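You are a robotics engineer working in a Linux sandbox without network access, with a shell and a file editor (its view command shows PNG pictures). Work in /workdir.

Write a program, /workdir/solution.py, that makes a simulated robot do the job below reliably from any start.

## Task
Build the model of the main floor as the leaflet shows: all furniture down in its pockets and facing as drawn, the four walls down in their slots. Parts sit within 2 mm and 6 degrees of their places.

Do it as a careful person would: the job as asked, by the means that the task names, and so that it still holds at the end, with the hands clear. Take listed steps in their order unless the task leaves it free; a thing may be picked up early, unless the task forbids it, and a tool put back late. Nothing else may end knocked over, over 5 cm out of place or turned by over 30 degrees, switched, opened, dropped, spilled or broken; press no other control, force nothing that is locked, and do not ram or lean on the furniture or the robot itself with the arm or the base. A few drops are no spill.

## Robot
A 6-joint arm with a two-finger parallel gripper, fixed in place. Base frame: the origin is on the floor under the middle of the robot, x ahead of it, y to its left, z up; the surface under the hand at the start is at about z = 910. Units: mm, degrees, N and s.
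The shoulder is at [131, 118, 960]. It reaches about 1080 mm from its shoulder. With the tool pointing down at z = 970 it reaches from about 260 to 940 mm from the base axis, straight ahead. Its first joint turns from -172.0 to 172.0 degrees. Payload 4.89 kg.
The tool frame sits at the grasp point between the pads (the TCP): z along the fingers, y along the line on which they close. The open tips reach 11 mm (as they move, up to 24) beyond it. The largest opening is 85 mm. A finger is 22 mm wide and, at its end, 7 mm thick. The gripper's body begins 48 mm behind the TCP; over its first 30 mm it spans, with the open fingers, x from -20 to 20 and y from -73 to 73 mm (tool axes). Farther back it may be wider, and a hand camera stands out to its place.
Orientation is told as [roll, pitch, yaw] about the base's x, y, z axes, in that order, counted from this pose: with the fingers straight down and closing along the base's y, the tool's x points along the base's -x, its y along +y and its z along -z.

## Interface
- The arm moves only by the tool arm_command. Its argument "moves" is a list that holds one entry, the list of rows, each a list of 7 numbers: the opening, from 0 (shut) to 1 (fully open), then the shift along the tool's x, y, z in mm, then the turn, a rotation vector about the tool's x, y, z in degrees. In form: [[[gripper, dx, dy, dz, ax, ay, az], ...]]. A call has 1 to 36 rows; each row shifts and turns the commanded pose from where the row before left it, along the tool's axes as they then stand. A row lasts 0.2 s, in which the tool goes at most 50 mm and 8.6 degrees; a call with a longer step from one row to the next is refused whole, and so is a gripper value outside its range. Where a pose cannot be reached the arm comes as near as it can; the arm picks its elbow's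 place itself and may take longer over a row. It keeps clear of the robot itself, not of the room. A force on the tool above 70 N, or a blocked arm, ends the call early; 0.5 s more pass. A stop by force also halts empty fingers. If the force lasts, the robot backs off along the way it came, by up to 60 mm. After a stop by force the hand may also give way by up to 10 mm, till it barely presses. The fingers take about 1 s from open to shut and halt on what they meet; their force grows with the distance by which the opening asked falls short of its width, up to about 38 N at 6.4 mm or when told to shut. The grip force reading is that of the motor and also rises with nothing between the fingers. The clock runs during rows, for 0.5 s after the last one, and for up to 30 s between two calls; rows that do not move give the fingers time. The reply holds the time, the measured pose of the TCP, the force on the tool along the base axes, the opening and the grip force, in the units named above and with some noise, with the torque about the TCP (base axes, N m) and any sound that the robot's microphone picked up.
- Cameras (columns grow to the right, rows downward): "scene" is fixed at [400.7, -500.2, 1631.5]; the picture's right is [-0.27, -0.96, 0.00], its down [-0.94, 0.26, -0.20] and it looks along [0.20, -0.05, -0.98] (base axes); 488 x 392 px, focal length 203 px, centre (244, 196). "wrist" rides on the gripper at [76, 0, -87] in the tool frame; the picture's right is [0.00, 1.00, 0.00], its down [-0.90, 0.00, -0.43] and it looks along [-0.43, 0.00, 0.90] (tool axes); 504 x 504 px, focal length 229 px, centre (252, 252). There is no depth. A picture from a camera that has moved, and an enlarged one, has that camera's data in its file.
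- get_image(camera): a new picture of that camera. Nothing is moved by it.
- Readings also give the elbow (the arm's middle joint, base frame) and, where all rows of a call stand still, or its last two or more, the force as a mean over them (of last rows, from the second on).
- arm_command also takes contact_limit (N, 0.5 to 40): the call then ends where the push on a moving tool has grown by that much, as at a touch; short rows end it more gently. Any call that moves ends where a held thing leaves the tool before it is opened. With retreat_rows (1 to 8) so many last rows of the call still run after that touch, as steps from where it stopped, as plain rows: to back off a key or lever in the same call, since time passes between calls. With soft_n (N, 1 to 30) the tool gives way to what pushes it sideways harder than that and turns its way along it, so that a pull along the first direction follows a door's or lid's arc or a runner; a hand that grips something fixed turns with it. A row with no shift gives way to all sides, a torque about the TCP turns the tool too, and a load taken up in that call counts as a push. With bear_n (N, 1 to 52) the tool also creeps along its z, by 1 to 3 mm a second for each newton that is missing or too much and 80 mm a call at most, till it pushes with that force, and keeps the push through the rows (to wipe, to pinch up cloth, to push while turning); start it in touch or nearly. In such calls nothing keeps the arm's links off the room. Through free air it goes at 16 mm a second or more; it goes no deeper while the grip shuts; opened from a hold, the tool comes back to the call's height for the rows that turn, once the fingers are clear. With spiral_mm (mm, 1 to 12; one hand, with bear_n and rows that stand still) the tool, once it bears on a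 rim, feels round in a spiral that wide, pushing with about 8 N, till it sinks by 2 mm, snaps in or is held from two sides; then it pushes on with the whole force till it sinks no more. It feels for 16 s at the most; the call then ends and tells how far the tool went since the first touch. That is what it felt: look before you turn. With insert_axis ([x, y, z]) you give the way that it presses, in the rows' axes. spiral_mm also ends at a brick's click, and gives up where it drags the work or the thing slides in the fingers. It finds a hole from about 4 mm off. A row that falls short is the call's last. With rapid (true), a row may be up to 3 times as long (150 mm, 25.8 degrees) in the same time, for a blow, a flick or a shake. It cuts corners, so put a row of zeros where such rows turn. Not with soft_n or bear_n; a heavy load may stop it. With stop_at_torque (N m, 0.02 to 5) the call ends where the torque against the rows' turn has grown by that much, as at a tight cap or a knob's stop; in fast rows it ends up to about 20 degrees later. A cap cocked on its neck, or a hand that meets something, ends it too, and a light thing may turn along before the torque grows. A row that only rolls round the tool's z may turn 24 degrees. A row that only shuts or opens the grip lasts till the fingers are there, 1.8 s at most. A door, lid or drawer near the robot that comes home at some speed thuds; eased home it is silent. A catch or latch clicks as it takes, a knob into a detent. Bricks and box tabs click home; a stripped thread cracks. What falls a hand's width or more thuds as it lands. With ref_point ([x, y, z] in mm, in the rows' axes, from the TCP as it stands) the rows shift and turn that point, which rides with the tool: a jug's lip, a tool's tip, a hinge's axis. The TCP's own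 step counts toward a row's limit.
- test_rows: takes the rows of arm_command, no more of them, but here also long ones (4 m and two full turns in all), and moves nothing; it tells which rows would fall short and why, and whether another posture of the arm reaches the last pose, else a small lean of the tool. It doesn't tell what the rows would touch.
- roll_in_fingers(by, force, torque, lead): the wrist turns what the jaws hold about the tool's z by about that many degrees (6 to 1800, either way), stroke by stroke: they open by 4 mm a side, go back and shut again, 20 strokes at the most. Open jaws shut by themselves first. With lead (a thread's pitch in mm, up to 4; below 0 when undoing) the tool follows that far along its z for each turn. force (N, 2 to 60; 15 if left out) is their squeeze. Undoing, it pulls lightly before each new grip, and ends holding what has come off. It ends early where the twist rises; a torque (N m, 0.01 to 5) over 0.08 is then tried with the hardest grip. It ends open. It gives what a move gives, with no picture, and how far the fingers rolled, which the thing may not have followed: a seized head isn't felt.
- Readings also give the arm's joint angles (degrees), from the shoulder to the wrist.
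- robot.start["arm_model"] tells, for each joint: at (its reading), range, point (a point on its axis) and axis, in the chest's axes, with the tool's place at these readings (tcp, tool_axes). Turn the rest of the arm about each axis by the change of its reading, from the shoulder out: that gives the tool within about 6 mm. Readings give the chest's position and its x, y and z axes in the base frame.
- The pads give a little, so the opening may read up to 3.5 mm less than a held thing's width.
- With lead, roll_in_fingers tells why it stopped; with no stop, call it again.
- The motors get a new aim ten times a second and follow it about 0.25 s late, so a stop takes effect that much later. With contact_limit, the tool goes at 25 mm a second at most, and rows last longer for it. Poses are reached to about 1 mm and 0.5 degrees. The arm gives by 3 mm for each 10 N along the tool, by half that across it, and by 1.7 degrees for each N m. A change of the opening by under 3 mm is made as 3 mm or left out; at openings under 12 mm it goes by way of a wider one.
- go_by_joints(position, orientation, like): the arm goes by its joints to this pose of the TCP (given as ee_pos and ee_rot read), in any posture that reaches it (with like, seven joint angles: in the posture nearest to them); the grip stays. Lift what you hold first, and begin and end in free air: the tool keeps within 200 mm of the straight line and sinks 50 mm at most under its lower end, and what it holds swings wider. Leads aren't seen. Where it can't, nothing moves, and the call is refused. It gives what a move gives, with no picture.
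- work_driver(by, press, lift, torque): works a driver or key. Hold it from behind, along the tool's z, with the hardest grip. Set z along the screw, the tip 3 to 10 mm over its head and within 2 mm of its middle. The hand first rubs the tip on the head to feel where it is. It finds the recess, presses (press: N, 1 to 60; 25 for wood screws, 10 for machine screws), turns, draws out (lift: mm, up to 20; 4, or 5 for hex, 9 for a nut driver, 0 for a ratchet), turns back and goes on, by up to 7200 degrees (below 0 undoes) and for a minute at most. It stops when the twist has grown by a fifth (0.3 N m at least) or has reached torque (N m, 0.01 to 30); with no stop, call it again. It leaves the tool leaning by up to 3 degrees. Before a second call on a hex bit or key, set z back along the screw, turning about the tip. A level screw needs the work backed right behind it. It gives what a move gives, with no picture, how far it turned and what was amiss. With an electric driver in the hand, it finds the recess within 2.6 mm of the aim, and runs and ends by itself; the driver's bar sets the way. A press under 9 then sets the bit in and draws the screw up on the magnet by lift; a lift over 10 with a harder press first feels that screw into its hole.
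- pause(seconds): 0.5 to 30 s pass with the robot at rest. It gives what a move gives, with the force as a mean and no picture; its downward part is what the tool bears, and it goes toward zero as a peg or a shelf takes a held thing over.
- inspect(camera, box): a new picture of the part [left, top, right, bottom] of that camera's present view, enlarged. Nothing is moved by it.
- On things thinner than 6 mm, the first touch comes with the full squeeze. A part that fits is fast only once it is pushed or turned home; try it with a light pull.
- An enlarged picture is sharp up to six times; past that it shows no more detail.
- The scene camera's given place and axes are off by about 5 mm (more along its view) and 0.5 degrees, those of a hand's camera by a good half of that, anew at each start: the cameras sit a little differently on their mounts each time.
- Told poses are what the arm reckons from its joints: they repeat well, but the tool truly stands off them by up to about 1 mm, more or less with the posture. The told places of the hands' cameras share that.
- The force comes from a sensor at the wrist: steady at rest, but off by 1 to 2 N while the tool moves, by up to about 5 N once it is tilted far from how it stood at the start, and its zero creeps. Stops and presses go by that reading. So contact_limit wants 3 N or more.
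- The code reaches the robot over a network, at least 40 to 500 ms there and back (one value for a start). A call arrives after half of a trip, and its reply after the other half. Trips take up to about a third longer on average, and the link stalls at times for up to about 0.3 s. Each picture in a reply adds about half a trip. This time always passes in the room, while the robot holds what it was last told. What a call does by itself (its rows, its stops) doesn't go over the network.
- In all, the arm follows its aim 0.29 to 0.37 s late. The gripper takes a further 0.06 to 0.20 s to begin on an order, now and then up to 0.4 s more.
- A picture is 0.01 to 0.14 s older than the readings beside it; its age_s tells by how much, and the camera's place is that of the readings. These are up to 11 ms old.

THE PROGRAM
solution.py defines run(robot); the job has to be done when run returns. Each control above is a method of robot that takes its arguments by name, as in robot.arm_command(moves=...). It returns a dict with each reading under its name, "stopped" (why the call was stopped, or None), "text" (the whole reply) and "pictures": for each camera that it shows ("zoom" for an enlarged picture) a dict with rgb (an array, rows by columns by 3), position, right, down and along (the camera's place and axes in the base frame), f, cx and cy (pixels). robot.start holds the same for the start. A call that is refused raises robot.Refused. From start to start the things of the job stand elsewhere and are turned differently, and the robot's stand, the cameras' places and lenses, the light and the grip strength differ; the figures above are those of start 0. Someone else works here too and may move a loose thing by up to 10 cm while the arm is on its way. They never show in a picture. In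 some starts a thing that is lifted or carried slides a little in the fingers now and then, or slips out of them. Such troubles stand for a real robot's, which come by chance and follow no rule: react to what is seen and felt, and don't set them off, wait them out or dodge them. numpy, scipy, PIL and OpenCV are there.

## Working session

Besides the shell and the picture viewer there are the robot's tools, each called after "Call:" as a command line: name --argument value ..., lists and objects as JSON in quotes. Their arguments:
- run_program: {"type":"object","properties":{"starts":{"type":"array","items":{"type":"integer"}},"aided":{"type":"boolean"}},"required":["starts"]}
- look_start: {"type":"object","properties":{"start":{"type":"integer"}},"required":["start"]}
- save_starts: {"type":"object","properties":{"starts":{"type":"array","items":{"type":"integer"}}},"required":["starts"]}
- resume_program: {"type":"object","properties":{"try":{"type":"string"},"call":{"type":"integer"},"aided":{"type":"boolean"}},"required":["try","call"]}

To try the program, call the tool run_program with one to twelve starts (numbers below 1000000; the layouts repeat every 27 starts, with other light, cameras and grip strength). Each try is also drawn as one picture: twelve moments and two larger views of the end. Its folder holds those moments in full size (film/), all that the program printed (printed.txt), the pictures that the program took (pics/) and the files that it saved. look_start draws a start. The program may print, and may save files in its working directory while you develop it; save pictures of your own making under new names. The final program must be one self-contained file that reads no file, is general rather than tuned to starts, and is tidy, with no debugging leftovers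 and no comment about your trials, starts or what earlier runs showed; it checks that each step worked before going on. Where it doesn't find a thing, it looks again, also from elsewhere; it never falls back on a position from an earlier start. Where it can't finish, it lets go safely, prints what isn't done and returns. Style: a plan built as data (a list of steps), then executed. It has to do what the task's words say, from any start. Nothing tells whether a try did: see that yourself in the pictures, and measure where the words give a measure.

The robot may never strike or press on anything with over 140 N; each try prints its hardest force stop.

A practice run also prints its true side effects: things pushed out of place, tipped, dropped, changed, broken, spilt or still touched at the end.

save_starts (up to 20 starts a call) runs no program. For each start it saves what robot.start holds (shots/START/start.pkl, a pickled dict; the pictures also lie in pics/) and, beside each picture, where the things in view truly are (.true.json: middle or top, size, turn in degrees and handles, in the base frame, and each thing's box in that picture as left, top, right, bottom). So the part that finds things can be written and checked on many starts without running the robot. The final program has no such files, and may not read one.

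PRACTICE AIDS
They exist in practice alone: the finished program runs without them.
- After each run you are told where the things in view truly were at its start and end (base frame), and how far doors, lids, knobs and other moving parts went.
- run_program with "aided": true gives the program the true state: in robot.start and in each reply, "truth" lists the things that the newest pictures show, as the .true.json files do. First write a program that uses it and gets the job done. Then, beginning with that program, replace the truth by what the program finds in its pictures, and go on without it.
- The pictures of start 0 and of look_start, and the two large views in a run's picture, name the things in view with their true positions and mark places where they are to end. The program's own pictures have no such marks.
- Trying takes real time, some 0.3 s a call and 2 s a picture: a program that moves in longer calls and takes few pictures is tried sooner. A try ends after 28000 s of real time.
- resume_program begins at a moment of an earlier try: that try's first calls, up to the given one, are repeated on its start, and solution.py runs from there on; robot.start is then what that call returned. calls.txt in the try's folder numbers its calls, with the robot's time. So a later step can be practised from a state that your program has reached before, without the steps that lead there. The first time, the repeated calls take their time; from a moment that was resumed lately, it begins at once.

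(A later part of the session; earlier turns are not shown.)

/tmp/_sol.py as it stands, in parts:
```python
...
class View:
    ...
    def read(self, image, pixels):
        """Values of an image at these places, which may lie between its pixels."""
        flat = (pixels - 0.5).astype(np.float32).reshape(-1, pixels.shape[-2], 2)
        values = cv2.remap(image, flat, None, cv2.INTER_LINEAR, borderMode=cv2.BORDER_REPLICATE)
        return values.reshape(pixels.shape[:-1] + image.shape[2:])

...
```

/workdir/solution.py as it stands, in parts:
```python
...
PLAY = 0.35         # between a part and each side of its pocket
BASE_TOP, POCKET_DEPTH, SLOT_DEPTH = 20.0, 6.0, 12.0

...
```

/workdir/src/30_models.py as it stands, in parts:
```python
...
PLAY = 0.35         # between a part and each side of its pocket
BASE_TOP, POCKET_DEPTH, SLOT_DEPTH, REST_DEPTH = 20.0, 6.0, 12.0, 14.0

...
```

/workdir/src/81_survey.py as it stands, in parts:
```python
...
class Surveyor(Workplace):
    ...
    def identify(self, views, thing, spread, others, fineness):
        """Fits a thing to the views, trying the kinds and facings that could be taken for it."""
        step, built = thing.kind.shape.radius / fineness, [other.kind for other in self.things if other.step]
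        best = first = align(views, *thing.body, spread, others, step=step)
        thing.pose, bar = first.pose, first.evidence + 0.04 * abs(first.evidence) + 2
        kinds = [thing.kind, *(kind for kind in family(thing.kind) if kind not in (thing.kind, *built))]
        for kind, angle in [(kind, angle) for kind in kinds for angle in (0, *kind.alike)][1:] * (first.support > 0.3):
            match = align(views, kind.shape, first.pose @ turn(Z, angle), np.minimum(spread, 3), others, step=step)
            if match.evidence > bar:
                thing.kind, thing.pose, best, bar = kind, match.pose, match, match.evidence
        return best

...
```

```bash
cd /workdir && cat src/60_arm.py src/70_hand.py src/80_room.py
```

```text
# ------------------------------------------------- the arm and what it may hit

SHOULDER = np.array([60.0, 0.0, 960.0])
UPPER_ARM, FOREARM, SIDE, WRIST, HAND = 425.0, 392.2, 134.0, 100.0, 242.0
JOINT_RANGE = np.array([(-165, -90, 9, -55, 22, -172), (165, 108, 155, 215, 158, 172)])
JOINT_SWEEP = np.array([11.0, 11.0, 7.0, 4.5, 4.0, 1.6])    # mm that a degree sweeps, roughly
DOWN = pose(np.diag([-1.0, 1.0, -1.0]))
LENS = shift(76, 0, -87.5)
WIDEST = 85.2


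def about_axis(degrees, radius, z):
    return (SHOULDER + radius * heading(degrees)) * (1, 1, 0) + z * Z


def joints_for(tools):
    """Joint angles (elbow up) for tool poses; NaN where one is out of reach."""
    x, z = tools[..., :3, 0], tools[..., :3, 2]
    wrist = tools[..., :3, 3] - HAND * z - SHOULDER
    with np.errstate(invalid="ignore"):
        q1 = np.arctan2(wrist[..., 1], wrist[..., 0]) - np.arcsin(SIDE / norm(wrist[..., :2], axis=-1))
        out = np.stack([np.cos(q1), np.sin(q1), 0 * q1], -1)
        pitch = np.arctan2(-(z * out).sum(-1), -z[..., 2])
        link = np.cos(pitch)[..., None] * out - np.sin(pitch)[..., None] * Z
        r, h = ((wrist - WRIST * link) * out).sum(-1), (wrist - WRIST * link)[..., 2]
        q3 = np.arccos((r * r + h * h - UPPER_ARM ** 2 - FOREARM ** 2) / (2 * UPPER_ARM * FOREARM))
        q2 = np.arctan2(r, h) - np.arctan2(FOREARM * np.sin(q3), UPPER_ARM + FOREARM * np.cos(q3))
        q5 = np.arccos((z * np.cross(Z, out)).sum(-1))
        q6 = np.arctan2((np.cross(x, link) * z).sum(-1), -(link * x).sum(-1))
    return np.degrees(np.stack([q1, q2, q3, q2 + q3 - pitch, q5, q6], -1))


def within_range(joints):
    return ((joints >= JOINT_RANGE[0]) & (joints <= JOINT_RANGE[1])).all(-1)


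def arm_at(joints):
    """For rows of joint angles: the tool's poses, and balls (x, y, z, radius) that cover the links."""
    q1, q2, q3, q4, q5, q6 = np.radians(np.atleast_2d(joints)).T[..., None]
    out, side, pitch = np.cos(q1) * X + np.sin(q1) * Y, np.cos(q1) * Y - np.sin(q1) * X, q2 + q3 - q4
    elbow = SHOULDER + UPPER_ARM * (np.sin(q2) * out + np.cos(q2) * Z)
    cuff = elbow + FOREARM * (np.sin(q2 + q3) * out + np.cos(q2 + q3) * Z)
    link = np.cos(pitch) * out - np.sin(pitch) * Z
    wrist = cuff + SIDE * side + WRIST * link
    z = np.cos(q5) * side - np.sin(q5) * (np.sin(pitch) * out + np.cos(pitch) * Z)
    x = -np.cos(q6) * link - np.sin(q6) * np.cross(z, link)
    tools = np.tile(np.eye(4), (len(z), 1, 1))
    tools[:, :3] = np.stack([x, np.cross(z, x), z, wrist + HAND * z], -1)
    links = [(SHOULDER + 110 * side, SHOULDER + 162 * side, 60, 2),
             (SHOULDER + 138 * side, elbow + 138 * side, 52, 11), (elbow + 27 * side, elbow + 147 * side, 59, 4),
             (elbow + 7 * side, cuff + 7 * side, 43, 16), (cuff - 13 * side, cuff + SIDE * side, 45, 6),
             (cuff + SIDE * side, wrist + 10 * link, 45, 5), (wrist - 20 * z, wrist + 110 * z, 44, 6)]
    balls = [np.c_[a + t * (b - a), np.full(len(z), radius)]
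             for a, b, radius, count in links for t in np.linspace(0, 1, count)]
    return tools, np.stack(balls, 1)


def tip_reach(opening):
    """How far the finger tips reach beyond the TCP."""
    return np.sqrt(57.5 ** 2 - (opening / 2 - 5.7) ** 2) - 33


@functools.cache
def hand_shape(opening):
    """The gripper in the tool's frame. The first four pieces are the pads and their backs."""
    y, tip = opening / 2, tip_reach(opening)
    knuckle, low = 55 + 7 * opening / WIDEST, -63 - 24 * (opening / WIDEST) ** 2
    finger = [(11, y, y + 7, tip - 37.5, tip), (8, y + 7, y + 13.5, tip - 37.5, tip - 7),
              (14, y + 1, y + 31, tip - 56, tip - 37.5), (19.5, y + 1.5, y + 14, tip - 56, tip - 39),
              (14, y + 20, (y + 25 + knuckle) / 2 + 7, min(low, tip - 66), tip - 47),
              (14, 30, knuckle + 7, -92, min(low + 8, tip - 66)), (19.5, 0, y + 8, -80, min(tip - 56, -46))]
    pieces = [box(-half, half, *sorted((s * y0, s * y1)), z0, z1, BLACK)
              for half, y0, y1, z0, z1 in finger for s in (-1, 1)]
    return Shape(*pieces, box(-30, 30, -44, 44, -100, -68, BLACK), post(0, 0, 39, -145, -78, BLACK),
                 box(-54, -30, -20, 20, -126, -80, BLACK), box(30, 70, -12, 12, -132, -104, BLACK),
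                 box(64, 100, -18, 18, -120, -86, BLACK))


@functools.cache
def balls_of(shape, margin=0.0, first=0):
    """Balls (x, y, z, radius) that fill a shape's solid pieces, from this one on."""
    balls = []
    for kind, lo, hi in list(zip(shape.kind, shape.lo, shape.hi))[first:]:
        radius = min((hi - lo).min() / 2, 12.0)
        if kind == HOLE or radius < 0.8:
            continue
        step = max(1.7 * radius, 6.0)
        middles = lattice(*[np.linspace(a + radius, b - radius, int(np.ceil((b - a - 2 * radius) / step)) + 1)
                            for a, b in zip(lo, hi)])
        if kind == POST:
            axis, room = (lo + hi)[:2] / 2, (hi[0] - lo[0]) / 2 - radius
            away = middles[:, :2] - axis
            middles[:, :2] = axis + unit(away) * np.minimum(norm(away, axis=1), room)[:, None]
        else:
            balls += [[*corner, margin] for corner in lattice(*zip(lo, hi))]
        balls += [[*middle, radius + margin] for middle in middles]
    return np.array(balls)


def carried(tools, balls):
    """Balls that ride on each of these poses."""
    middles = balls[:, :3] @ tools[:, :3, :3].transpose(0, 2, 1) + tools[:, None, :3, 3]
    return np.dstack([middles, np.broadcast_to(balls[:, 3], middles.shape[:2])])


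def room_for(balls, bodies, enough=40.0):
    """For each set of balls, its least distance from the bodies, if that is less than enough."""
    least = np.full(len(balls), enough)
    owner, flat = np.repeat(np.arange(len(balls)), balls.shape[1]), balls.reshape(-1, 4)
    lowest, highest = flat[:, :3] - flat[:, 3:] - enough, flat[:, :3] + flat[:, 3:] + enough
    for shape, where in bodies:
        corners = apply(where, shape.corners)
        near = np.flatnonzero(lowest[:, 2] < corners[:, 2].max())
        near = near[((lowest[near] < corners.max(0)) & (highest[near] > corners.min(0))).all(1)]
        if len(near):
            distance = shape.distance(apply(inv(where), flat[near, :3])) - flat[near, 3]
            np.minimum.at(least, owner[near], distance)
    return least


@dataclass
class Space:
    """The bodies (shape, pose) among which the arm moves, with this opening and load (shape, pose in the tool)."""
    bodies: list
    opening: float
    load: tuple = None

    def room(self, joints):
        """For rows of joint angles: the clearance, below zero for a clash, and the hand's lowest height."""
        joints = np.atleast_2d(joints)
        allowed = within_range(joints)
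        tools, links = arm_at(np.nan_to_num(joints))
        hand = carried(tools, balls_of(hand_shape(round(self.opening)), 1.0))
        if self.load:
            hand = np.hstack([hand, carried(tools @ self.load[1], balls_of(self.load[0]))])
        room = np.minimum(room_for(np.hstack([links[:, 2:], hand]), self.bodies),
                          4 * room_for(links[:, :2], self.bodies))
        own = norm(hand[:, ::5, None, :3] - links[:, None, 4:31:2, :3], axis=3) - links[:, None, 4:31:2, 3]
        allowed &= own.min((1, 2)) > 35
        return np.where(allowed, room, -99.0), (hand[..., 2] - hand[..., 3]).min(1)

    def room_along(self, *tools):
        """The least clearance on straight lines through these tool poses."""
        joints = joints_for(np.array(straight(tools, 9.0)))
        if not within_range(joints).all() or abs(np.diff(joints, axis=0)).max(initial=0) > 20:
            return -99.0
        return self.room(joints)[0].min()

    def route(self, start, goal, cruise):
        """Joint angles along a free way, above the cruise height where it can be; None if there is none."""
        ends = np.array([start, goal])
        tools = arm_at(ends)[0]
        inward = unit((SHOULDER - tools[:, :3, 3]) * (1, 1, 0))
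        nodes = [start, goal]
        for tool, way in zip(tools, inward):
            for rise in (40, 90, 160, 260):
                lifted = joints_for(np.array([shift(*(rise * Z + back * way)) @ tool for back in range(0, 300, 20)]))
                nodes += list(lifted[within_range(lifted)][:1])
        nodes += [(q1, q2, 80, 80 + q2, 90, q6) for q1, *_, q6 in (*ends, ends.mean(0)) for q2 in (0, 18)]
        nodes += list((ends[np.arange(40) % 2] + HALTON[:40] * (8, 9, 16, 20, 16, 25) - (0, 7, 0, 0, 0, 0)))
        nodes = np.array(nodes)
        room = self.room(nodes)[0]
        keep = (room > 4) | (np.arange(len(nodes)) < 2)
        nodes, room = nodes[keep], room[keep]
        cost = norm((nodes[:, None] - nodes) * JOINT_SWEEP, axis=2) + 30
        legs = {}
        for _ in range(150):
            total, before = csgraph.dijkstra(cost, indices=1, return_predecessors=True)
            if total[0] > 1e6:
                return None
            way = [0]
            while way[-1] != 1:
                way.append(before[way[-1]])
            unchecked = [leg for leg in zip(way, way[1:]) if leg not in legs]
            if not unchecked:
                return np.vstack([legs[leg] for leg in zip(way, way[1:])])
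            for a, b in unchecked:
                joints = np.linspace(nodes[a], nodes[b], int(cost[a, b] / 10))
                clear, lowest = self.room(joints)
                run = norm(np.diff(arm_at(joints)[0][:, :2, 3], axis=0), axis=1)
                cost[a, b] += 3 * run @ (lowest[1:] < cruise) + 2 * np.maximum(20 - clear, 0).sum()
                cost[a, b] = cost[b, a] = 1e7 if clear.min() < min(4, room[a], room[b]) - 0.5 else cost[a, b]
                legs[a, b], legs[b, a] = joints, joints[::-1]
        return None


def straight(tools, step):
    """Poses on straight lines through these, at most step mm and 0.17 step degrees apart."""
    poses = [tools[0]]
    for a, b in zip(tools, tools[1:]):
        distance, angle = gap(a, b)
        count = max(int(np.ceil(max(distance, angle / 0.17) / step)), 1)
        poses += [blend(a, b, (i + 1) / count) for i in range(count)]
    return poses


# ------------------------------------------------------ driving the robot

class Trouble(Exception):
    """Something did not go as it should."""


def camera_of(picture):
    u, _, v = np.linalg.svd(np.c_[picture["right"], picture["down"], picture["along"]])
    return pose(u @ v, picture["position"])


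class Hand:
    """The robot, moved by poses in the base frame."""

    def __init__(self, robot):
        self.robot, self.reply = robot, robot.start
        self.aim, self.asked = self.tool, WIDEST    # the commanded pose, as well as it is known, and opening
        self.lens = inv(self.tool) @ camera_of(robot.start["pictures"]["wrist"])
        self.focal = robot.start["pictures"]["wrist"]["f"]
        self.mount = np.eye(4)      # the camera's true pose, seen from its told pose

    @property
    def tool(self):
        rotation = Rotation.from_euler("xyz", self.reply["ee_rot"], degrees=True).as_matrix()
        return pose(rotation, self.reply["ee_pos"]) @ DOWN

    @property
    def joints(self):
        return joints_for(self.tool)

    @property
    def opening(self):
        return float(np.clip(self.reply["opening"], 0, WIDEST))

    def send(self, rows, **options):
        grip = float(np.clip(self.asked / WIDEST, 0, 1))
        try:
            self.reply = self.robot.arm_command(moves=[[[grip, *map(float, row)] for row in rows]], **options)
        except self.robot.Refused as refusal:
            raise Trouble(f"a move was refused: {refusal}") from None
        return self.reply["stopped"]

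    def follow(self, tools, **options):
        """Goes through these poses, a row for each, and comes to rest. Returns why it stopped, if it did."""
        aims = [self.aim, *tools, tools[-1], tools[-1]]
        rows = [to_vector(inv(a) @ b) for a, b in zip(aims, aims[1:])]
        for first in range(0, len(rows), 36):
            stopped = self.send(rows[first:first + 36], **options)
            if stopped or gap(self.tool, aims[min(first + 36, len(rows))])[0] > 15:
                self.aim = self.tool
                return stopped or "the arm fell short"
        self.aim = blend(tools[-1], self.tool, min(0.5 + gap(aims[0], tools[-1])[0] / 200, 1))
        return None

    def line(self, *tools, step=12.0, **options):
        return self.follow(straight([self.aim, *tools], step)[1:], **options)

    def travel(self, joints, space):
        """Follows a route, the more slowly the less room it has."""
        tools, pace = arm_at(joints)[0], np.clip(1.2 * space.room(joints)[0], 14, 46)
        rows = [self.aim]
        for tool, following, step in zip(tools, tools[1:], ndimage.minimum_filter1d(pace, 7)):
            distance, angle = gap(rows[-1], following)
            if max(distance, angle / 0.17) > step:
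                rows.append(tool)
        return self.follow(straight([*rows, tools[-1]], 47)[1:])

    def feel_in(self):
        """Feels round in a spiral, pushing lightly downward, till the load sinks into its hole."""
        self.send([np.zeros(6)] * 3, bear_n=9, spiral_mm=3, insert_axis=(-self.tool[2, :3]).tolist())
        self.aim = self.tool

    def grip(self, opening):
        self.asked = opening
        self.send([np.zeros(6)])
        return self.opening

    def picture(self, target, radius):
        """A view from the hand's camera, enlarged to so many mm around the target."""
        x, y, depth = apply(inv(self.tool @ self.lens @ self.mount), target)
        half = float(np.clip(self.focal * radius * norm((x, y, depth)) / depth ** 2, 42, 251))
        u, v = np.clip(252 + self.focal * np.array([x, y]) / depth, half, 504 - half).tolist()
        picture = self.robot.inspect(camera="wrist", box=[u - half, v - half, u + half, v + half])["pictures"]["zoom"]
        fingers = Shape(*hand_shape(round(self.opening)).grown(1.2)[:14])
        return View(picture, camera_of(picture) @ self.mount, [(fingers, self.tool)])


# ------------------------------------------------ what stands on the table

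@dataclass(eq=False)
class Thing:
    kind: Kind
    pose: np.ndarray
    step: Step = None       # the step by which it is built in
    rest: "Thing" = None    # the rest in which it was found
    view: View = None       # a close view from above, if there is one

    @property
    def body(self):
        return self.kind.shape, self.pose

    @property
    def centre(self):
        return apply(self.pose, self.kind.shape.centre)


def slab(towards, near, top):
    """A body that begins so far from the arm's first axis, in this direction."""
    return Shape(box(near, 1600, -1500, 1500, 600, top, STONE)), flat_pose(*SHOULDER[:2], 0, towards)


class Workplace:
    """The hand, what is known of the things around it, and the ways to look at them."""

    def __init__(self, robot):
        self.hand, self.things, self.level = Hand(robot), [], TABLE_HEIGHT
        self.edge = 0.0, 400.0      # direction and distance of the table's near edge
        self.unseen = []            # space that may hold things not yet found
        eye = robot.start["pictures"]["scene"]["position"]
        self.scene_camera = Shape(box(-40, 40, -40, 40, -30, 60, BLACK)), shift(*eye)

    @property
    def table(self):
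        return slab(*self.edge, self.level)

    def bodies(self, *but):
        return [thing.body for thing in self.things if thing not in but]

    def near(self, point, *but):
        """The bodies that may hide or touch something at this point."""
        return [thing.body for thing in self.things
                if thing not in but and norm(thing.centre - point) < thing.kind.shape.radius + 190]

    def space(self, *but, load=None):
        bodies = [self.table, self.scene_camera, *self.unseen, *self.bodies(*but)]
        return Space(bodies, max(self.hand.opening, self.hand.asked), load)

    def route_to(self, tool, space):
        return space.route(self.hand.joints, joints_for(tool), self.level + WALL_HEIGHT + 20)

    def go(self, tool, space):
        joints = self.route_to(tool, space)
        stopped = "there is no free way" if joints is None else self.hand.travel(joints, space)
        if stopped:
            raise Trouble(f"the arm did not get there: {stopped}")

    def viewpoints(self, target, distance, slant, azimuths, roll=180, points=None, blockers=()):
        """Tool poses, best first, from which the camera sees the points at a target about as wished."""
        a, b, c, d, e, f = HALTON.T
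        slants, aside = np.clip(slant + 55 * b ** 3, 0, 62), 180 * a ** 3
        distances = distance * 1.7 ** (0.6 * c ** 3 + 0.4 * c ** 4)
        angles = np.c_[np.resize(azimuths, len(a)) + aside, 180 - slants, roll * d]
        sight = Rotation.from_euler("ZYZ", angles, degrees=True)
        tools = np.tile(np.eye(4), (len(a), 1, 1))
        tools[:, :3, :3] = (sight * Rotation.from_euler("YX", np.c_[8 + 8 * e, 12 * f], degrees=True)).as_matrix()
        eyes = target - distances[:, None] * sight.apply(Z)
        tools[:, :3, 3] = eyes - tools[:, :3, :3] @ self.hand.lens[:3, 3]
        joints = joints_for(tools)
        cost = (((slants - slant) / 12) ** 2 + (np.log(distances / distance) / 0.25) ** 2 + (aside / 25) ** 2
                + norm((joints - self.hand.joints) * JOINT_SWEEP, axis=1) / 400 + 3 * (1 + tools[:, 2, 2]))
        reachable = np.flatnonzero(within_range(joints))
        order, space, chosen = reachable[np.argsort(cost[reachable])], self.space(), []
        for first in range(0, len(order), 40):
            batch = order[first:first + 40]
            for i in batch[space.room(joints[batch])[0] > 15]:
                chosen.append((cost[i] + (0 if points is None else 25 * hidden(points, eyes[i], blockers)), i))
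            if chosen and min(chosen)[0] < cost[batch[-1]]:
                break
        return [tools[i] for _, i in sorted(chosen)]

    def look(self, target, radius, *wishes, **more):
        """Goes where the target can be seen, and takes a picture of so many mm around it."""
        for tool in self.viewpoints(target, *wishes, **more)[:4]:
            space = self.space()
            joints = self.route_to(tool, space)
            if joints is not None and not self.hand.travel(joints, space):
                return self.hand.picture(target, radius)
        raise Trouble("there is no place to look from")

    def looks(self, wishes):
        """The views for as many of these wishes as can be met."""
        views = []
        for wish in wishes:
            with contextlib.suppress(Trouble):
                views.append(self.look(*wish))
        return views
```

```bash
cd /workdir && cat src/82_transfer.py src/90_build.py; cat dev/mk.sh dev/main.py dev/spy.py dev/t4.py dev/lib.py dev/data.py
```

```text
# ------------------------------------------- how to take a part and set it down

@dataclass(eq=False)
class Grasp:
    tool: np.ndarray    # in the part's frame
    width: float
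    cost: float = 0.0

    @property
    def pinch(self):
        """The frame, in the tool's, about which a held part slides and swings."""
        return shift(z=tip_reach(self.width) - 10)


@functools.cache
def grasps_of(kind):
    """Each grip of a kind from either side, at any lean and more or less deep; the plainest first."""
    grasps = []
    for rank, (*point, axis, width) in enumerate(kind.grips):
        options = []
        for side, lean, short in itertools.product((-1, 1), range(-180, 180, 10), (0,) if kind.rest else (0, 5, 10)):
            along = apply(turn(axis, lean), -Z)
            tool = pose(np.c_[np.cross(side * axis, along), side * axis, along], point)
            cost = (lean / 30) ** 2 + short / 2 + (0 if kind is DINING else 0.4 * rank)
            options.append(Grasp(tool @ shift(z=10 - short - tip_reach(width)), width, cost))
        hands = carried(np.array([option.tool for option in options]), balls_of(hand_shape(width + 6)))
        grasps += itertools.compress(options, room_for(hands, [(kind.shape, pose())], 3.0) > 1.5)
    return sorted(grasps, key=lambda grasp: grasp.cost)


@dataclass(eq=False)
class Site:
    """A pose of a part, the bodies that carry it there, how deep it stands in them, and the bodies around."""
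    shape: Shape
    where: np.ndarray
    supports: list
    depth: float
    bodies: list
    twist: float = 0.0      # by which the closing fingers are to turn the part

    def berth(self, grasp):
        """The free ways to and from this site for a grasp; None if there are none."""
        turned = turn_about(apply(self.where @ grasp.tool, grasp.pinch[:3, 3]), Z, self.twist) @ self.where
        tool, around = turned @ grasp.tool, [*self.bodies, *self.supports]
        joints = joints_for(tool)
        if not within_range(joints) or tool[2, 2] > -0.3 or abs(tool[2, 1]) > 0.35:
            return None
        closed = Space(around, grasp.width).room(joints)[0][0]
        if closed < 0.8:
            return None
        slack = np.tan(np.radians(abs(self.twist))) * (22 + grasp.width / 3)
        openings = np.minimum(grasp.width + slack + np.array([18, 12, 7]), WIDEST)
        empties = [Space([*around, (self.shape, self.where)], opening) for opening in openings]
        rooms = [empty.room(joints)[0][0] for empty in empties]
        best = np.argmax(np.minimum(rooms, 3.5))
        if rooms[best] < 0.8:
            return None
        least = min(closed - 0.3, rooms[best] - 0.3, 1.5)
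        clear = self.way_in(tool, empties[best], least)
        lift = None if clear is None else self.way_out(tool, grasp, least)
        if lift is None:
            return None
        cost = 4 / (min(closed, rooms[best]) + 0.5) + max(30 - joints[2], 0) / 10 + abs(self.twist) / 6 + 0.5 * best
        return Berth(self, grasp, tool, openings[best], clear, lift, cost + abs(joints[5]) / 400)

    def way_in(self, tool, empty, least):
        """A pose above the part from which the open hand can go straight to the grasp."""
        inward = unit((SHOULDER - tool[:3, 3]) * (1, 1, 0))
        inward -= tool[:3, 1] * (tool[:3, 1] @ inward)
        top, along = apply(self.where, self.shape.corners)[:, 2].max(), tool[:3, 2]
        rise = max(top + 14 - apply(tool, tip_reach(empty.opening) * Z)[2], 25)
        backs = (shift(*(way * min(rise / way[2], 90))) @ tool
                 for way in (unit(Z - along), -along, Z, unit(Z + 2 * inward)))
        return next((back for back in backs if empty.room_along(back) > 4 and empty.room_along(tool, back) > least),
                    None)

    def way_out(self, tool, grasp, least):
        """Poses that lift the part out of its seat and well clear of all around."""
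        load, out = (self.shape, inv(grasp.tool)), shift(z=self.depth + 4) @ tool
        loaded = Space(self.bodies, grasp.width, load)
        raised = Space([*self.bodies, *self.supports], grasp.width, load)
        inward = unit((SHOULDER - tool[:3, 3]) * (1, 1, 0))
        ends = [shift(*(rise * Z + back * inward)) @ out for back in (0, 20, 50) for rise in (22, 45, 70, 100, 135)]
        rooms = raised.room(joints_for(np.array(ends)))[0]
        for i in np.argsort(-np.minimum(rooms, 16), kind="stable")[:5]:
            if rooms[i] > 4 and loaded.room_along(tool, out, ends[i]) > least:
                return [out, ends[i]]
        return None


@dataclass(eq=False)
class Berth:
    """How the hand serves a site: open, it comes and goes by clear, and loaded by lift."""
    site: Site
    grasp: Grasp
    tool: np.ndarray
    opening: float
    clear: np.ndarray
    lift: list
    cost: float


def cheapest(berths):
    return min(filter(None, berths), key=lambda berth: berth.cost, default=None)


def best_transfer(kind, sources, targets, limit):
    """The cheapest berths at one of the sources and one of the targets that share a grasp, or None."""
    best = None
    for grasp in grasps_of(kind):
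        if grasp.cost + 1.0 > limit:
            break
        start = next(filter(None, (site.berth(grasp) for site in sources
                                   if grasp.cost + abs(site.twist) / 6 + 1.0 < limit)), None)
        end = start and cheapest(itertools.islice(filter(None, (site.berth(grasp) for site in targets)), 4))
        if end and grasp.cost + start.cost + end.cost < limit:
            best, limit = (start, end), grasp.cost + start.cost + end.cost
    return best


# ------------------------------------------------------------- the building

class Blocked(Trouble):
    """No grasp of a part is free as things stand."""


class Builder(Surveyor):
    """Carries out the steps. Each round looks at a part and then, unless it sits in its place, moves it."""

    def __init__(self, robot):
        super().__init__(robot)
        self.load, self.grasp = None, None      # the part in the fingers, and how it is held

    def places(self, step):
        return [self.base.pose @ step.place @ turn(Z, angle) for angle in step.kind.same]

    def sits(self, thing, step):
        offsets = (gap(place, thing.pose) for place in self.places(step))
        return thing.kind is step.kind and any(distance < 2.8 and angle < 4.5 for distance, angle in offsets)

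    def carry_out(self, step):
        """Returns whether the step's part was seen to sit in its place."""
        passed_over = []
        for attempt in range(8):
            try:
                thing = self.part_for(step, passed_over, attempt)
                if thing is None:
                    return False
                if not self.examine(thing):
                    continue
                if self.sits(thing, step):
                    thing.step, thing.pose = step, min(self.places(step), key=lambda place: gap(place, thing.pose)[1])
                    return True
                if thing.kind is not step.kind:
                    raise Blocked(f"this is the {thing.kind.name}")
                source, target = self.plan(thing, step)
                self.take(thing, source)
                self.put(thing, step, target)
            except Blocked:
                passed_over.append(thing)
            except Trouble as trouble:
                print(f"{step.kind.name}: {trouble}")
                self.recover()
        return False

    def part_for(self, step, passed_over, attempt):
        """The likeliest loose part for a step, after another search if one is missing; None if there is none."""
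        def loose():
            return [thing for thing in self.things
                    if thing.kind in family(step.kind) and not thing.step and thing not in passed_over]

        if not loose() and family(step.kind)[0] in self.missing():
            self.sweep(attempt, fallen=True)
        place = self.places(step)[0][:3, 3]
        return min(loose(), key=lambda thing: (thing.kind is not step.kind, norm(thing.centre - place)), default=None)

    def site(self, thing, where, twist=0.0):
        """The site of a part in this pose: on the base, in its rest or on the table."""
        seat = self.base if self.over_base(where[:3, 3]) else thing.rest
        lowest = apply(where, thing.kind.shape.corners)[:, 2].min()
        depth = max(apply(seat.pose, seat.kind.shape.corners)[:, 2].max() - lowest, 0) if seat else 0
        return Site(thing.kind.shape, where, [self.table] + ([seat.body] if seat else []), depth,
                    [self.scene_camera, *self.unseen, *self.bodies(thing, seat)], twist)

    def spare_sites(self, thing, ways_up=(0,)):
        """Where a part can be set down to be taken anew: a wall in its rest, furniture on a free spot."""
        if thing.rest:
            poses = [thing.rest.pose @ turn(Z, angle) @ thing.kind.stance for angle in (0, 180)]
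            return [self.site(thing, where) for where in poses]
        towards, distance = self.edge
        spots = np.array([about_axis(towards + aside, out, self.level)
                          for aside, out in lattice(range(-52, 53, 2), range(420, 761, 20))])
        free = np.minimum((spots - SHOULDER) @ heading(towards) - distance - 40,
                          room_for(np.c_[spots + 10 * Z, np.zeros(len(spots))][:, None], self.bodies(thing), 130.0))
        spot = spots[np.argmax(free - 0.04 * norm(spots - thing.centre, axis=1))]
        return [self.site(thing, flat_pose(*spot, yaw) @ stances(thing.kind)[way_up])
                for way_up in ways_up for yaw in range(0, 360, 40)]

    def plan(self, thing, step):
        """Berths for the move to the step's place or, failing that, to where a better grasp can be had."""
        twists = (0,) if thing.rest or self.over_base(thing.centre) else (0, 15, -15, 30, -30, 42, -42)
        sources = [self.site(thing, thing.pose, twist) for twist in twists]
        goals = [self.site(thing, place) for place in self.places(step)]
        options = [(sources[:1], goals, 16 if thing.rest else 8)]
        if thing.rest or any(goal.berth(grasp) for grasp in grasps_of(thing.kind) for goal in goals):
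            options.append((sources, goals if thing.rest else self.spare_sites(thing), 40))
            if thing.pose[2, 2] < -0.3:
                options.append((sources, self.spare_sites(thing, range(1, len(stances(thing.kind)))), 60))
        transfer = next(filter(None, (best_transfer(thing.kind, *option) for option in options)), None)
        if transfer is None:
            raise Blocked("no grasp is free")
        return transfer

    def take(self, thing, berth):
        hand, shape = self.hand, thing.kind.shape
        hand.asked = berth.opening
        self.go(berth.clear, self.space())
        view = hand.picture(thing.centre, 1.2 * shape.radius + 6)
        match = align([view], shape, thing.pose, (1.2, 1.2, 0.7, 0.3, 0.3, 1), self.near(thing.centre, thing),
                      step=shape.radius / 25)
        if match.support < 0.4 or gap(match.pose, thing.pose)[0] > 4:
            raise Trouble("it is not where it was")
        change, thing.pose = match.pose @ inv(thing.pose), match.pose
        stopped = hand.line(change @ berth.tool, step=5, contact_limit=6)
        if stopped or abs(hand.grip(0) - berth.grasp.width) > 5:
            hand.grip(berth.opening)
            hand.line(berth.clear)
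            raise Trouble("the fingers met something" if stopped else "the fingers did not close on it")
        missed = to_vector(inv(change @ berth.tool) @ hand.tool) * (1, 0, 1, 0, 1, 0)
        self.load, self.grasp = thing, Grasp(berth.grasp.tool @ to_pose(missed), berth.grasp.width)
        self.carry(*(change @ tool for tool in berth.lift), step=8)

    def carry(self, *tools, **options):
        stopped = self.hand.line(*tools, **options)
        self.check_load()
        return stopped

    def check_load(self):
        self.load.pose = self.hand.tool @ inv(self.grasp.tool)
        if self.hand.opening < self.grasp.width / 2:
            raise Trouble("it slipped out of the fingers")

    def look_at_load(self):
        """Measures how the part lies in the fingers, where it may have slid or swung."""
        thing, tool = self.load, self.hand.tool
        shape, pinch = thing.kind.shape, tool @ self.grasp.pinch
        view = self.hand.picture(*((tool[:3, 3], 130) if thing.rest else (thing.centre, 1.1 * shape.radius + 6)))
        others, step = self.near(thing.centre, thing), shape.radius / 35
        best = align([view], shape, thing.pose, (1, 0.2, 1, 0.2, 1, 0.3), others, pinch, step)
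        bar = best.evidence + 0.06 * best.count
        for slide in HALTON[:24 if thing.rest or best.support < 0.65 else 0] * (9, 0, 9, 0, 9, 0) + (0, 0, 3, 0, 0, 0):
            guess = pinch @ to_pose(slide) @ inv(pinch) @ thing.pose
            match = align([view], shape, guess, (3.5, 0.2, 3.5, 0.2, 3.5, 0.5), others, pinch, step)
            if match.evidence > bar:
                best, bar = match, match.evidence
        if best.support > 0.4:
            thing.pose, self.grasp = best.pose, Grasp(inv(best.pose) @ tool, self.grasp.width)

    def bring(self, sites):
        """Carries the load to above one of the sites, as it truly lies in the fingers. Returns that berth."""
        for _ in range(3):
            planned = self.grasp
            berth = cheapest(site.berth(planned) for site in sites)
            if berth is None:
                break
            self.go(berth.lift[-1], self.space(self.load, load=(self.load.kind.shape, inv(planned.tool))))
            self.check_load()
            self.look_at_load()
            if max(gap(planned.tool, self.grasp.tool)) < 2.5:
                return berth
        raise Trouble("it cannot be set down there as it lies in the fingers")

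    def put(self, thing, step, target):
        berth = self.bring([target.site])
        if self.over_base(berth.site.where[:3, 3]):
            self.insert(step, inv(self.base.pose) @ berth.site.where)
            self.release(berth)
        else:
            self.set_down(berth)

    def insert(self, step, place):
        """Lines the load up with its place on the base, and lowers it in."""
        thing, hand, shape = self.load, self.hand, self.load.kind.shape

        def above(height):
            return shift(z=height) @ self.base.pose @ place @ self.grasp.tool

        def look_at_base():
            at = apply(self.base.pose, place[:3, 3])
            view = hand.picture(at, 90 + 0.4 * shape.radius)
            view.hand.append((Shape(*shape.grown(1)), thing.pose))
            if not self.track_base([view], at, thing):
                raise Trouble("the base is not where it was")

        look_at_base()
        for _ in range(3):
            self.carry(above(step.depth + (9 if thing.rest else 3)), step=5, contact_limit=6)
            self.look_at_load()
            look_at_base()
            if thing.rest:
                self.slot_in(self.base.pose @ place, step.depth)
            else:
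                self.carry(above(step.depth + 2), above(-3), step=1.2, contact_limit=5)
                if (hand.tool - above(0))[2, 3] > 2.5:
                    hand.feel_in()
            if (hand.tool - above(0))[2, 3] < (8 if thing.rest else 2.5):
                return
            self.carry(shift(z=5) @ hand.tool, step=3)
        raise Trouble("it did not go in")

    def slot_in(self, place, depth):
        """Puts one corner of a wall into its slot, slides it to the slot's end, and lowers the other corner."""
        shape = self.load.kind.shape
        half, space = shape.hi[0, 0], Space(self.bodies(self.load, self.base, self.load.rest), self.grasp.width,
                                            (shape, inv(self.grasp.tool)))

        def tipped(end, short, sunk, rise, sway=0.0):
            corner = place @ shift(end * (half - short), sway, depth - sunk)
            return corner @ turn(Y, end * np.degrees(rise / 2 / half)) @ shift(-end * half) @ self.grasp.tool

        end = max((-1, 1), key=lambda end: space.room_along(tipped(end, 3, -3, 9), tipped(end, -2.5, 6, 9)))
        self.carry(tipped(end, 3, -3, 9), step=3)
        swaying = [tipped(end, 3, sunk, 9, 2.4 * np.sin(i * np.pi / 6)) for i, sunk in enumerate(np.linspace(-2, 4, 25))]
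        self.hand.follow(swaying)
        self.carry(tipped(end, 3, 6, 9), tipped(end, -2.5, 6, 9), tipped(end, -2.5, 6, 0), step=1.2, contact_limit=8)
        self.carry(tipped(end, -2.5, 8, 0), tipped(end, 0, depth - 1, 0), tipped(end, 0, depth + 4, 0), step=1.2,
                   contact_limit=6)

    def set_down(self, berth):
        """Sets the load down on a spare site."""
        site = berth.site
        self.carry(shift(z=site.depth + 9) @ site.where @ self.grasp.tool, step=5, contact_limit=6)
        if self.load.rest:
            self.slot_in(site.where, site.depth)
        else:
            self.carry(shift(z=-6) @ site.where @ self.grasp.tool, step=2, contact_limit=4)
        self.release(berth)

    def release(self, berth):
        hand, thing = self.hand, self.load
        self.check_load()
        self.load = None
        hand.grip(berth.opening)
        hand.line(hand.tool @ inv(berth.tool) @ berth.clear, step=8)
        thing.view = hand.picture(thing.centre, max(1.25 * thing.kind.shape.radius, 50))

    def recover(self):
        """Empties the hand after trouble: looks for a part that has slipped out, or sets down one that is held."""
        thing = self.load
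        with contextlib.suppress(Trouble):
            if thing and self.hand.grip(0) > self.grasp.width / 2:
                self.carry(shift(z=8) @ self.hand.tool)
                self.look_at_load()
                self.set_down(self.bring(self.spare_sites(thing)))
        if self.load and self.hand.opening < self.grasp.width / 2:
            self.load = None
            self.hand.grip(40)
            self.lose(thing, fallen=True)

    def build(self):
        self.survey()
        waiting = list(PLAN)
        for _ in range(2):
            waiting = [step for step in waiting if not self.carry_out(step)]
        return waiting
cd /workdir; cat src/*.py dev/spy.py dev/main.py > solution.py; python3 -m pyflakes solution.py 2>/dev/null | head; python3 -c "import ast;ast.parse(open('solution.py').read())"
import time,traceback
def run(robot):
    robot=Spy(robot);t0=time.time()
    def tap(cls,name,fmt):
        f=getattr(cls,name)
        def g(self,*a,**k):
            n,p=robot.n,len(robot.log)
            r=f(self,*a,**k);s=fmt(self,r,*a,**k)
            if s: print(f'[{n} p{p} {time.time()-t0:.0f}s] {name}',s,flush=True)
            return r
        setattr(cls,name,g)
    def V(m): return ' '.join('%.1f'%x for x in to_vector(m))
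    def P(t): return '%s %s yaw %.0f up %.2f'%(t.kind.name,t.centre.round(),bearing(t.pose[:,0]),t.pose[2,2])
    st={}
    def idf(s,r,views,thing,spread,others,fine):
        if fine==25: st['id']='%.2f/%.2f'%(r.support,colour_fit(views,*thing.body,others))
    tap(Surveyor,'identify',idf)
    tap(Surveyor,'survey',lambda s,r:f'edge {np.array(s.edge)} level {s.level:.1f} n={len(s.things)} missing {[k.name for k in s.missing()]}')
    tap(Surveyor,'search',lambda s,r,*a:f'missing {[k.name for k in s.missing()]}')
    def ex(s,r,t):
        o=[V(inv(p)@t.pose) for x in PLAN if x.kind is t.kind for p in s.places(x) if gap(p,t.pose)[0]<15 and gap(p,t.pose)[1]<44]
        return f"{r} {st['id']} "+(t.kind.name+' off '+o[0] if o else P(t))
    tap(Surveyor,'examine',ex)
    tap(Builder,'plan',lambda s,r,t,x:'lean %.0f w%d tw%d cost %.1f+%.1f+%.1f %s'%(np.degrees(np.arccos(-r[0].tool[2,2])),r[0].grasp.width,r[0].site.twist,r[0].grasp.cost,r[0].cost,r[1].cost,'' if s.over_base(r[1].site.where[:3,3]) else 'STAGE'))
    f0=Builder.look_at_load
    def lal(s):
        g=s.grasp;f0(s);d=inv(g.pinch)@inv(s.grasp.tool)@g.tool@g.pinch
        if max(gap(d,np.eye(4)))>1.5: print(f'   [{robot.n} p{len(robot.log)-1}] in hand',V(d))
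    Builder.look_at_load=lal
    tap(Hand,'feel_in',lambda s,r:(s.reply['stopped'] or 'timeout')[:40])
    f1=Hand.follow
    def fol(s,tools,**k):
        r=f1(s,tools,**k)
        if r and 'as much as was asked' not in r: print(f'   [{robot.n}] STOP',r[:150],np.array(s.reply['contact_force']))
        return r
    Hand.follow=fol
    b=Builder(robot)
    try: print('NOT DONE:',[s.kind.name for s in b.build()])
    except Exception: traceback.print_exc(file=__import__('sys').stdout)
    for p in robot.log: p['rgb']=cv2.imencode('.jpg',p['rgb'],[1,97])[1]
    pickle.dump((robot.log,list(robot.truth.values()),robot.start['pictures'],b.hand.mount,[(t.kind.name,t.pose) for t in b.things]),open('log.pkl','wb'))
import pickle
class Spy:
    def __init__(s,r): s.r=r;s.start=r.start;s.Refused=r.Refused;s.log=[];s.last=r.start;s.truth={};s.n=0;s.note(r.start)
    def note(s,rep):
        s.last_truth=rep.get('truth') or []
        for t in rep.get('truth') or []: s.truth[(t['name'],tuple(t['centre']))]={k:v for k,v in t.items() if k!='box'}
    def __getattr__(s,n):
        def call(**kw):
            rep=getattr(s.r,n)(**kw);s.note(rep);s.n+=1
            if 'ee_pos' in rep: s.last=rep
            for p in rep.get('pictures',{}).values():
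                s.log.append(dict(p,ee_pos=s.last['ee_pos'],ee_rot=s.last['ee_rot'],opening=s.last['opening'],call=s.n))
            return rep
        return call
np.set_printoptions(suppress=True,linewidth=170,precision=2)
KINDS={s.kind.name:s.kind for s in PLAN}
def truth_things(truth,lv=910):
    T=[]
    for t in truth:
        if 'yaw' not in t: continue
        k=KINDS.get(t['name'][6:]);W=flat_pose(*t['centre'][:2],lv,t['yaw'])
        if t['name']=='model base': T.insert(0,Thing(BASE,W))
        if k:
            if k.rest: T+=[Thing(k.rest,W),Thing(k,W@k.stance)]
            else: T.append(Thing(k,W))
        if 'leaf' in t['name']: T.append(Thing(LEAFLET,W@shift(y=-97)@LEAFLET.stance))
    return T
exec(open('/workdir/dev/data.py').read())
exec(open('/workdir/dev/fake.py').read().split('\n',1)[1].split('t0=time')[0])
for s in map(int,sys.argv[1:]):
    vs,T,start=load(s);t=time.time()
    if len(vs)<15: continue
    w=Surveyor(Fake(s));w.base=T[0];w.level=T[0].pose[2,3];ahead=bearing(w.base.centre-SHOULDER)
    w.things=[T[0],Thing(LEAFLET,spot_leaflet([View(start['scene'],told(start['scene']))],ahead,w.level)[0])]
    S=[];f=w.sighting
    def g(*a): r=f(*a);S.append(r);return r
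    w.sighting=g
    w.search(vs[7:],shift(*about_axis(ahead,650,0))@turn(Z,ahead),(500,950),False)
    out=[]
    for sc,th in S:
        if th not in w.things: continue
        x=min((x for x in T[1:] if x.kind.name!='wall rest'),key=lambda x:norm(x.centre-th.centre));d=min((gap(x.pose@turn(Z,a),th.pose) for a in x.kind.same),key=lambda d:d[1])
        if x.kind is not th.kind or d[0]>2.5 or d[1]>3 or sc<.55: out.append('%s:%.2f(%s %.0f/%.0f)'%(th.kind.name[:6],sc,x.kind.name[:6],*d))
    print(s,'missing',[k.name for k in w.missing()],out,'best rejected',sorted([(round(sc,2),th.kind.name[:5]) for sc,th in S if th not in w.things])[-3:],round(time.time()-t),flush=True)
import glob,pickle,sys,time,json
from PIL import Image
sys.path.insert(0,'/workdir/dev')
from mont import mont
import numpy as np
np.set_printoptions(suppress=True,linewidth=170,precision=2)
_src=''.join(open(f).read() for f in sorted(glob.glob('/workdir/src/*.py')))
open('/tmp/_sol.py','w').write(_src)
exec(compile(_src,'/tmp/_sol.py','exec'))
def told(p):
    R=np.c_[p['right'],p['down'],p['along']];u,_,vt=np.linalg.svd(R);return pose(u@vt,p['position'])
def save(ims,n=4,name='m'): Image.fromarray(mont(ims,n)).save(f'/workdir/view/{name}.png')
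def overlay(view,shape,where,others=(),k=1,step=1.,im=None,gain=1.):
    if im is None: im=cv2.resize((view.rgb*gain).clip(0,255).astype(np.uint8),None,fx=k,fy=k,interpolation=cv2.INTER_CUBIC)
    o=Outline(view,shape,where,others,step)
    if not len(o.points): return im
    off,cl=o.peaks(2.)
    for p,d,c in zip(o.pixels,off,cl):
        cv2.circle(im,tuple(((p*k-.5)*16).astype(int)),12,(0,255,0) if c>.4 and abs(d)<1 else (255,0,0),-1,cv2.LINE_AA,4)
    return im
exec(open('/workdir/dev/lib.py').read())
import os
STARTS=[0,1,10,11,13,14,15,19,21,25]
KINDS={s.kind.name:s.kind for s in PLAN}
def tool_of(p): return pose(Rotation.from_euler('xyz',p['ee_rot'],degrees=True).as_matrix(),p['ee_pos'])@DOWN
def mkview(p,mount=np.eye(4)): return View(p,told(p)@mount,[(Shape(*hand_shape(round(min(p['opening'],85))).grown(1.2)[:14]),tool_of(p))])
def load(s):
    log,truth,start=pickle.load(open(f'/workdir/runs/008_start{s}/log.pkl','rb'))
    b=[t for t in truth if t['name']=='model base'][0];f=f'/tmp/cal{s}.pkl'
    if not os.path.exists(f):
        t=time.time();c=calibrate([mkview(p) for p in log[1:7]],flat_pose(*b['centre'][:2],910,b['yaw']));pickle.dump(c,open(f,'wb'))
        print(s,to_vector(c[0]),to_vector(inv(flat_pose(*b['centre'][:2],910,b['yaw']))@c[1]),round(c[2],2),round(time.time()-t,1))
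    mount,base,_=pickle.load(open(f,'rb'));lv=base[2,3]
    T=[Thing(BASE,base)]
    for t in truth:
        k=KINDS.get(t['name'][6:])
        if k:
            W=flat_pose(*t['centre'][:2],lv,t['yaw'])
            if k.rest: T+=[Thing(k.rest,W),Thing(k,W@k.stance)]
            else: T.append(Thing(k,W))
        if 'leaf' in t['name']: T.append(Thing(LEAFLET,flat_pose(*t['centre'][:2],lv,t['yaw'])@shift(y=-97)@LEAFLET.stance))
    return [mkview(p,mount) for p in log],T,start
```

```bash
cd /workdir && python3 - <<'E'
import re
p='src/81_survey.py';s=open(p).read()
s=s.replace("""        thing.pose, bar = first.pose, first.evidence + 0.04 * abs(first.evidence) + 2
""","""        thing.pose, bar = first.pose, first.evidence + 0.04 * abs(first.evidence) + 2
        if first.support < 0.3:
            return first
""").replace("[1:] * (first.support > 0.3):","[1:]:")
open(p,'w').write(s)
p='src/30_models.py';s=open(p).read()
s=s.replace("BASE_TOP, POCKET_DEPTH, SLOT_DEPTH, REST_DEPTH = 20.0, 6.0, 12.0, 14.0","BASE_TOP, POCKET_DEPTH, SLOT_DEPTH = 20.0, 6.0, 12.0")
open(p,'w').write(s)
E
export OMP_NUM_THREADS=1; (python3 dev/t4.py 0 1 10 13 14 > /tmp/a.txt 2>&1 &) ; sleep 2; python3 dev/t4.py 15 19 21 25 11 > /tmp/b.txt 2>&1; sleep 15; cat /tmp/a.txt /tmp/b.txt
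```

```text
0 missing ['wide window wall'] ['dining:0.76(dining 1/6)'] best rejected [(np.float64(0.38), 'cupbo'), (np.float64(0.56), 'mirro'), (np.float64(0.57), 'cupbo')] 23
1 missing ['fridge'] ['range:0.51(range 2/1)', 'sink c:0.49(sink c 1/2)', 'dining:0.59(dining 1/5)', 'chair:0.49(chair 2/0)', 'chair:0.48(chair 1/1)', 'chair:0.52(chair 2/1)', 'lamp t:0.54(lamp t 1/6)', 'coffee:0.52(coffee 1/2)'] best rejected [(np.float64(0.35), 'cupbo'), (np.float64(0.37), 'coffe'), (np.float64(0.44), 'mirro')] 20
10 missing [] ['wide w:0.67(chair 140/79)', 'dining:0.79(dining 1/37)', 'lamp t:0.66(lamp t 1/4)'] best rejected [(np.float64(0.53), 'mirro'), (np.float64(0.64), 'mirro'), (np.float64(0.67), 'cupbo')] 20
13 missing [] ['wide w:0.69(sofa 131/11)', 'cupboa:0.43(cupboa 1/0)', 'dining:0.76(dining 2/19)', 'chair:0.55(chair 2/1)', 'chair:0.54(chair 3/1)', 'sofa:0.66(sofa 3/0)'] best rejected [(np.float64(0.33), 'cupbo'), (np.float64(0.45), 'mirro'), (np.float64(0.48), 'mirro')] 23
15 missing ['wide window wall'] ['wide w:0.83(fridge 96/38)', 'dining:0.80(dining 1/6)'] best rejected [(np.float64(0.35), 'sink '), (np.float64(0.38), 'lamp '), (np.float64(0.4), 'cupbo')] 21
19 missing ['fridge', 'wide window wall'] ['wide w:0.72(three  1/0)'] best rejected [(np.float64(0.48), 'mirro'), (np.float64(0.5), 'chair'), (np.float64(0.5), 'wide ')] 22
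21 missing ['wide window wall', 'wide window wall', 'wide window wall'] ['chair:0.53(chair 1/2)'] best rejected [(np.float64(0.58), 'mirro'), (np.float64(0.61), 'cupbo'), (np.float64(0.64), 'sink ')] 21
25 missing ['island', 'wide window wall', 'wide window wall'] ['fridge:0.51(fridge 0/0)', 'range:0.55(range 1/0)', 'dining:0.81(dining 1/13)', 'chair:0.50(chair 1/1)', 'chair:0.53(chair 1/0)'] best rejected [(np.float64(0.54), 'wide '), (np.float64(0.54), 'wide '), (np.float64(0.67), 'cupbo')] 20
```

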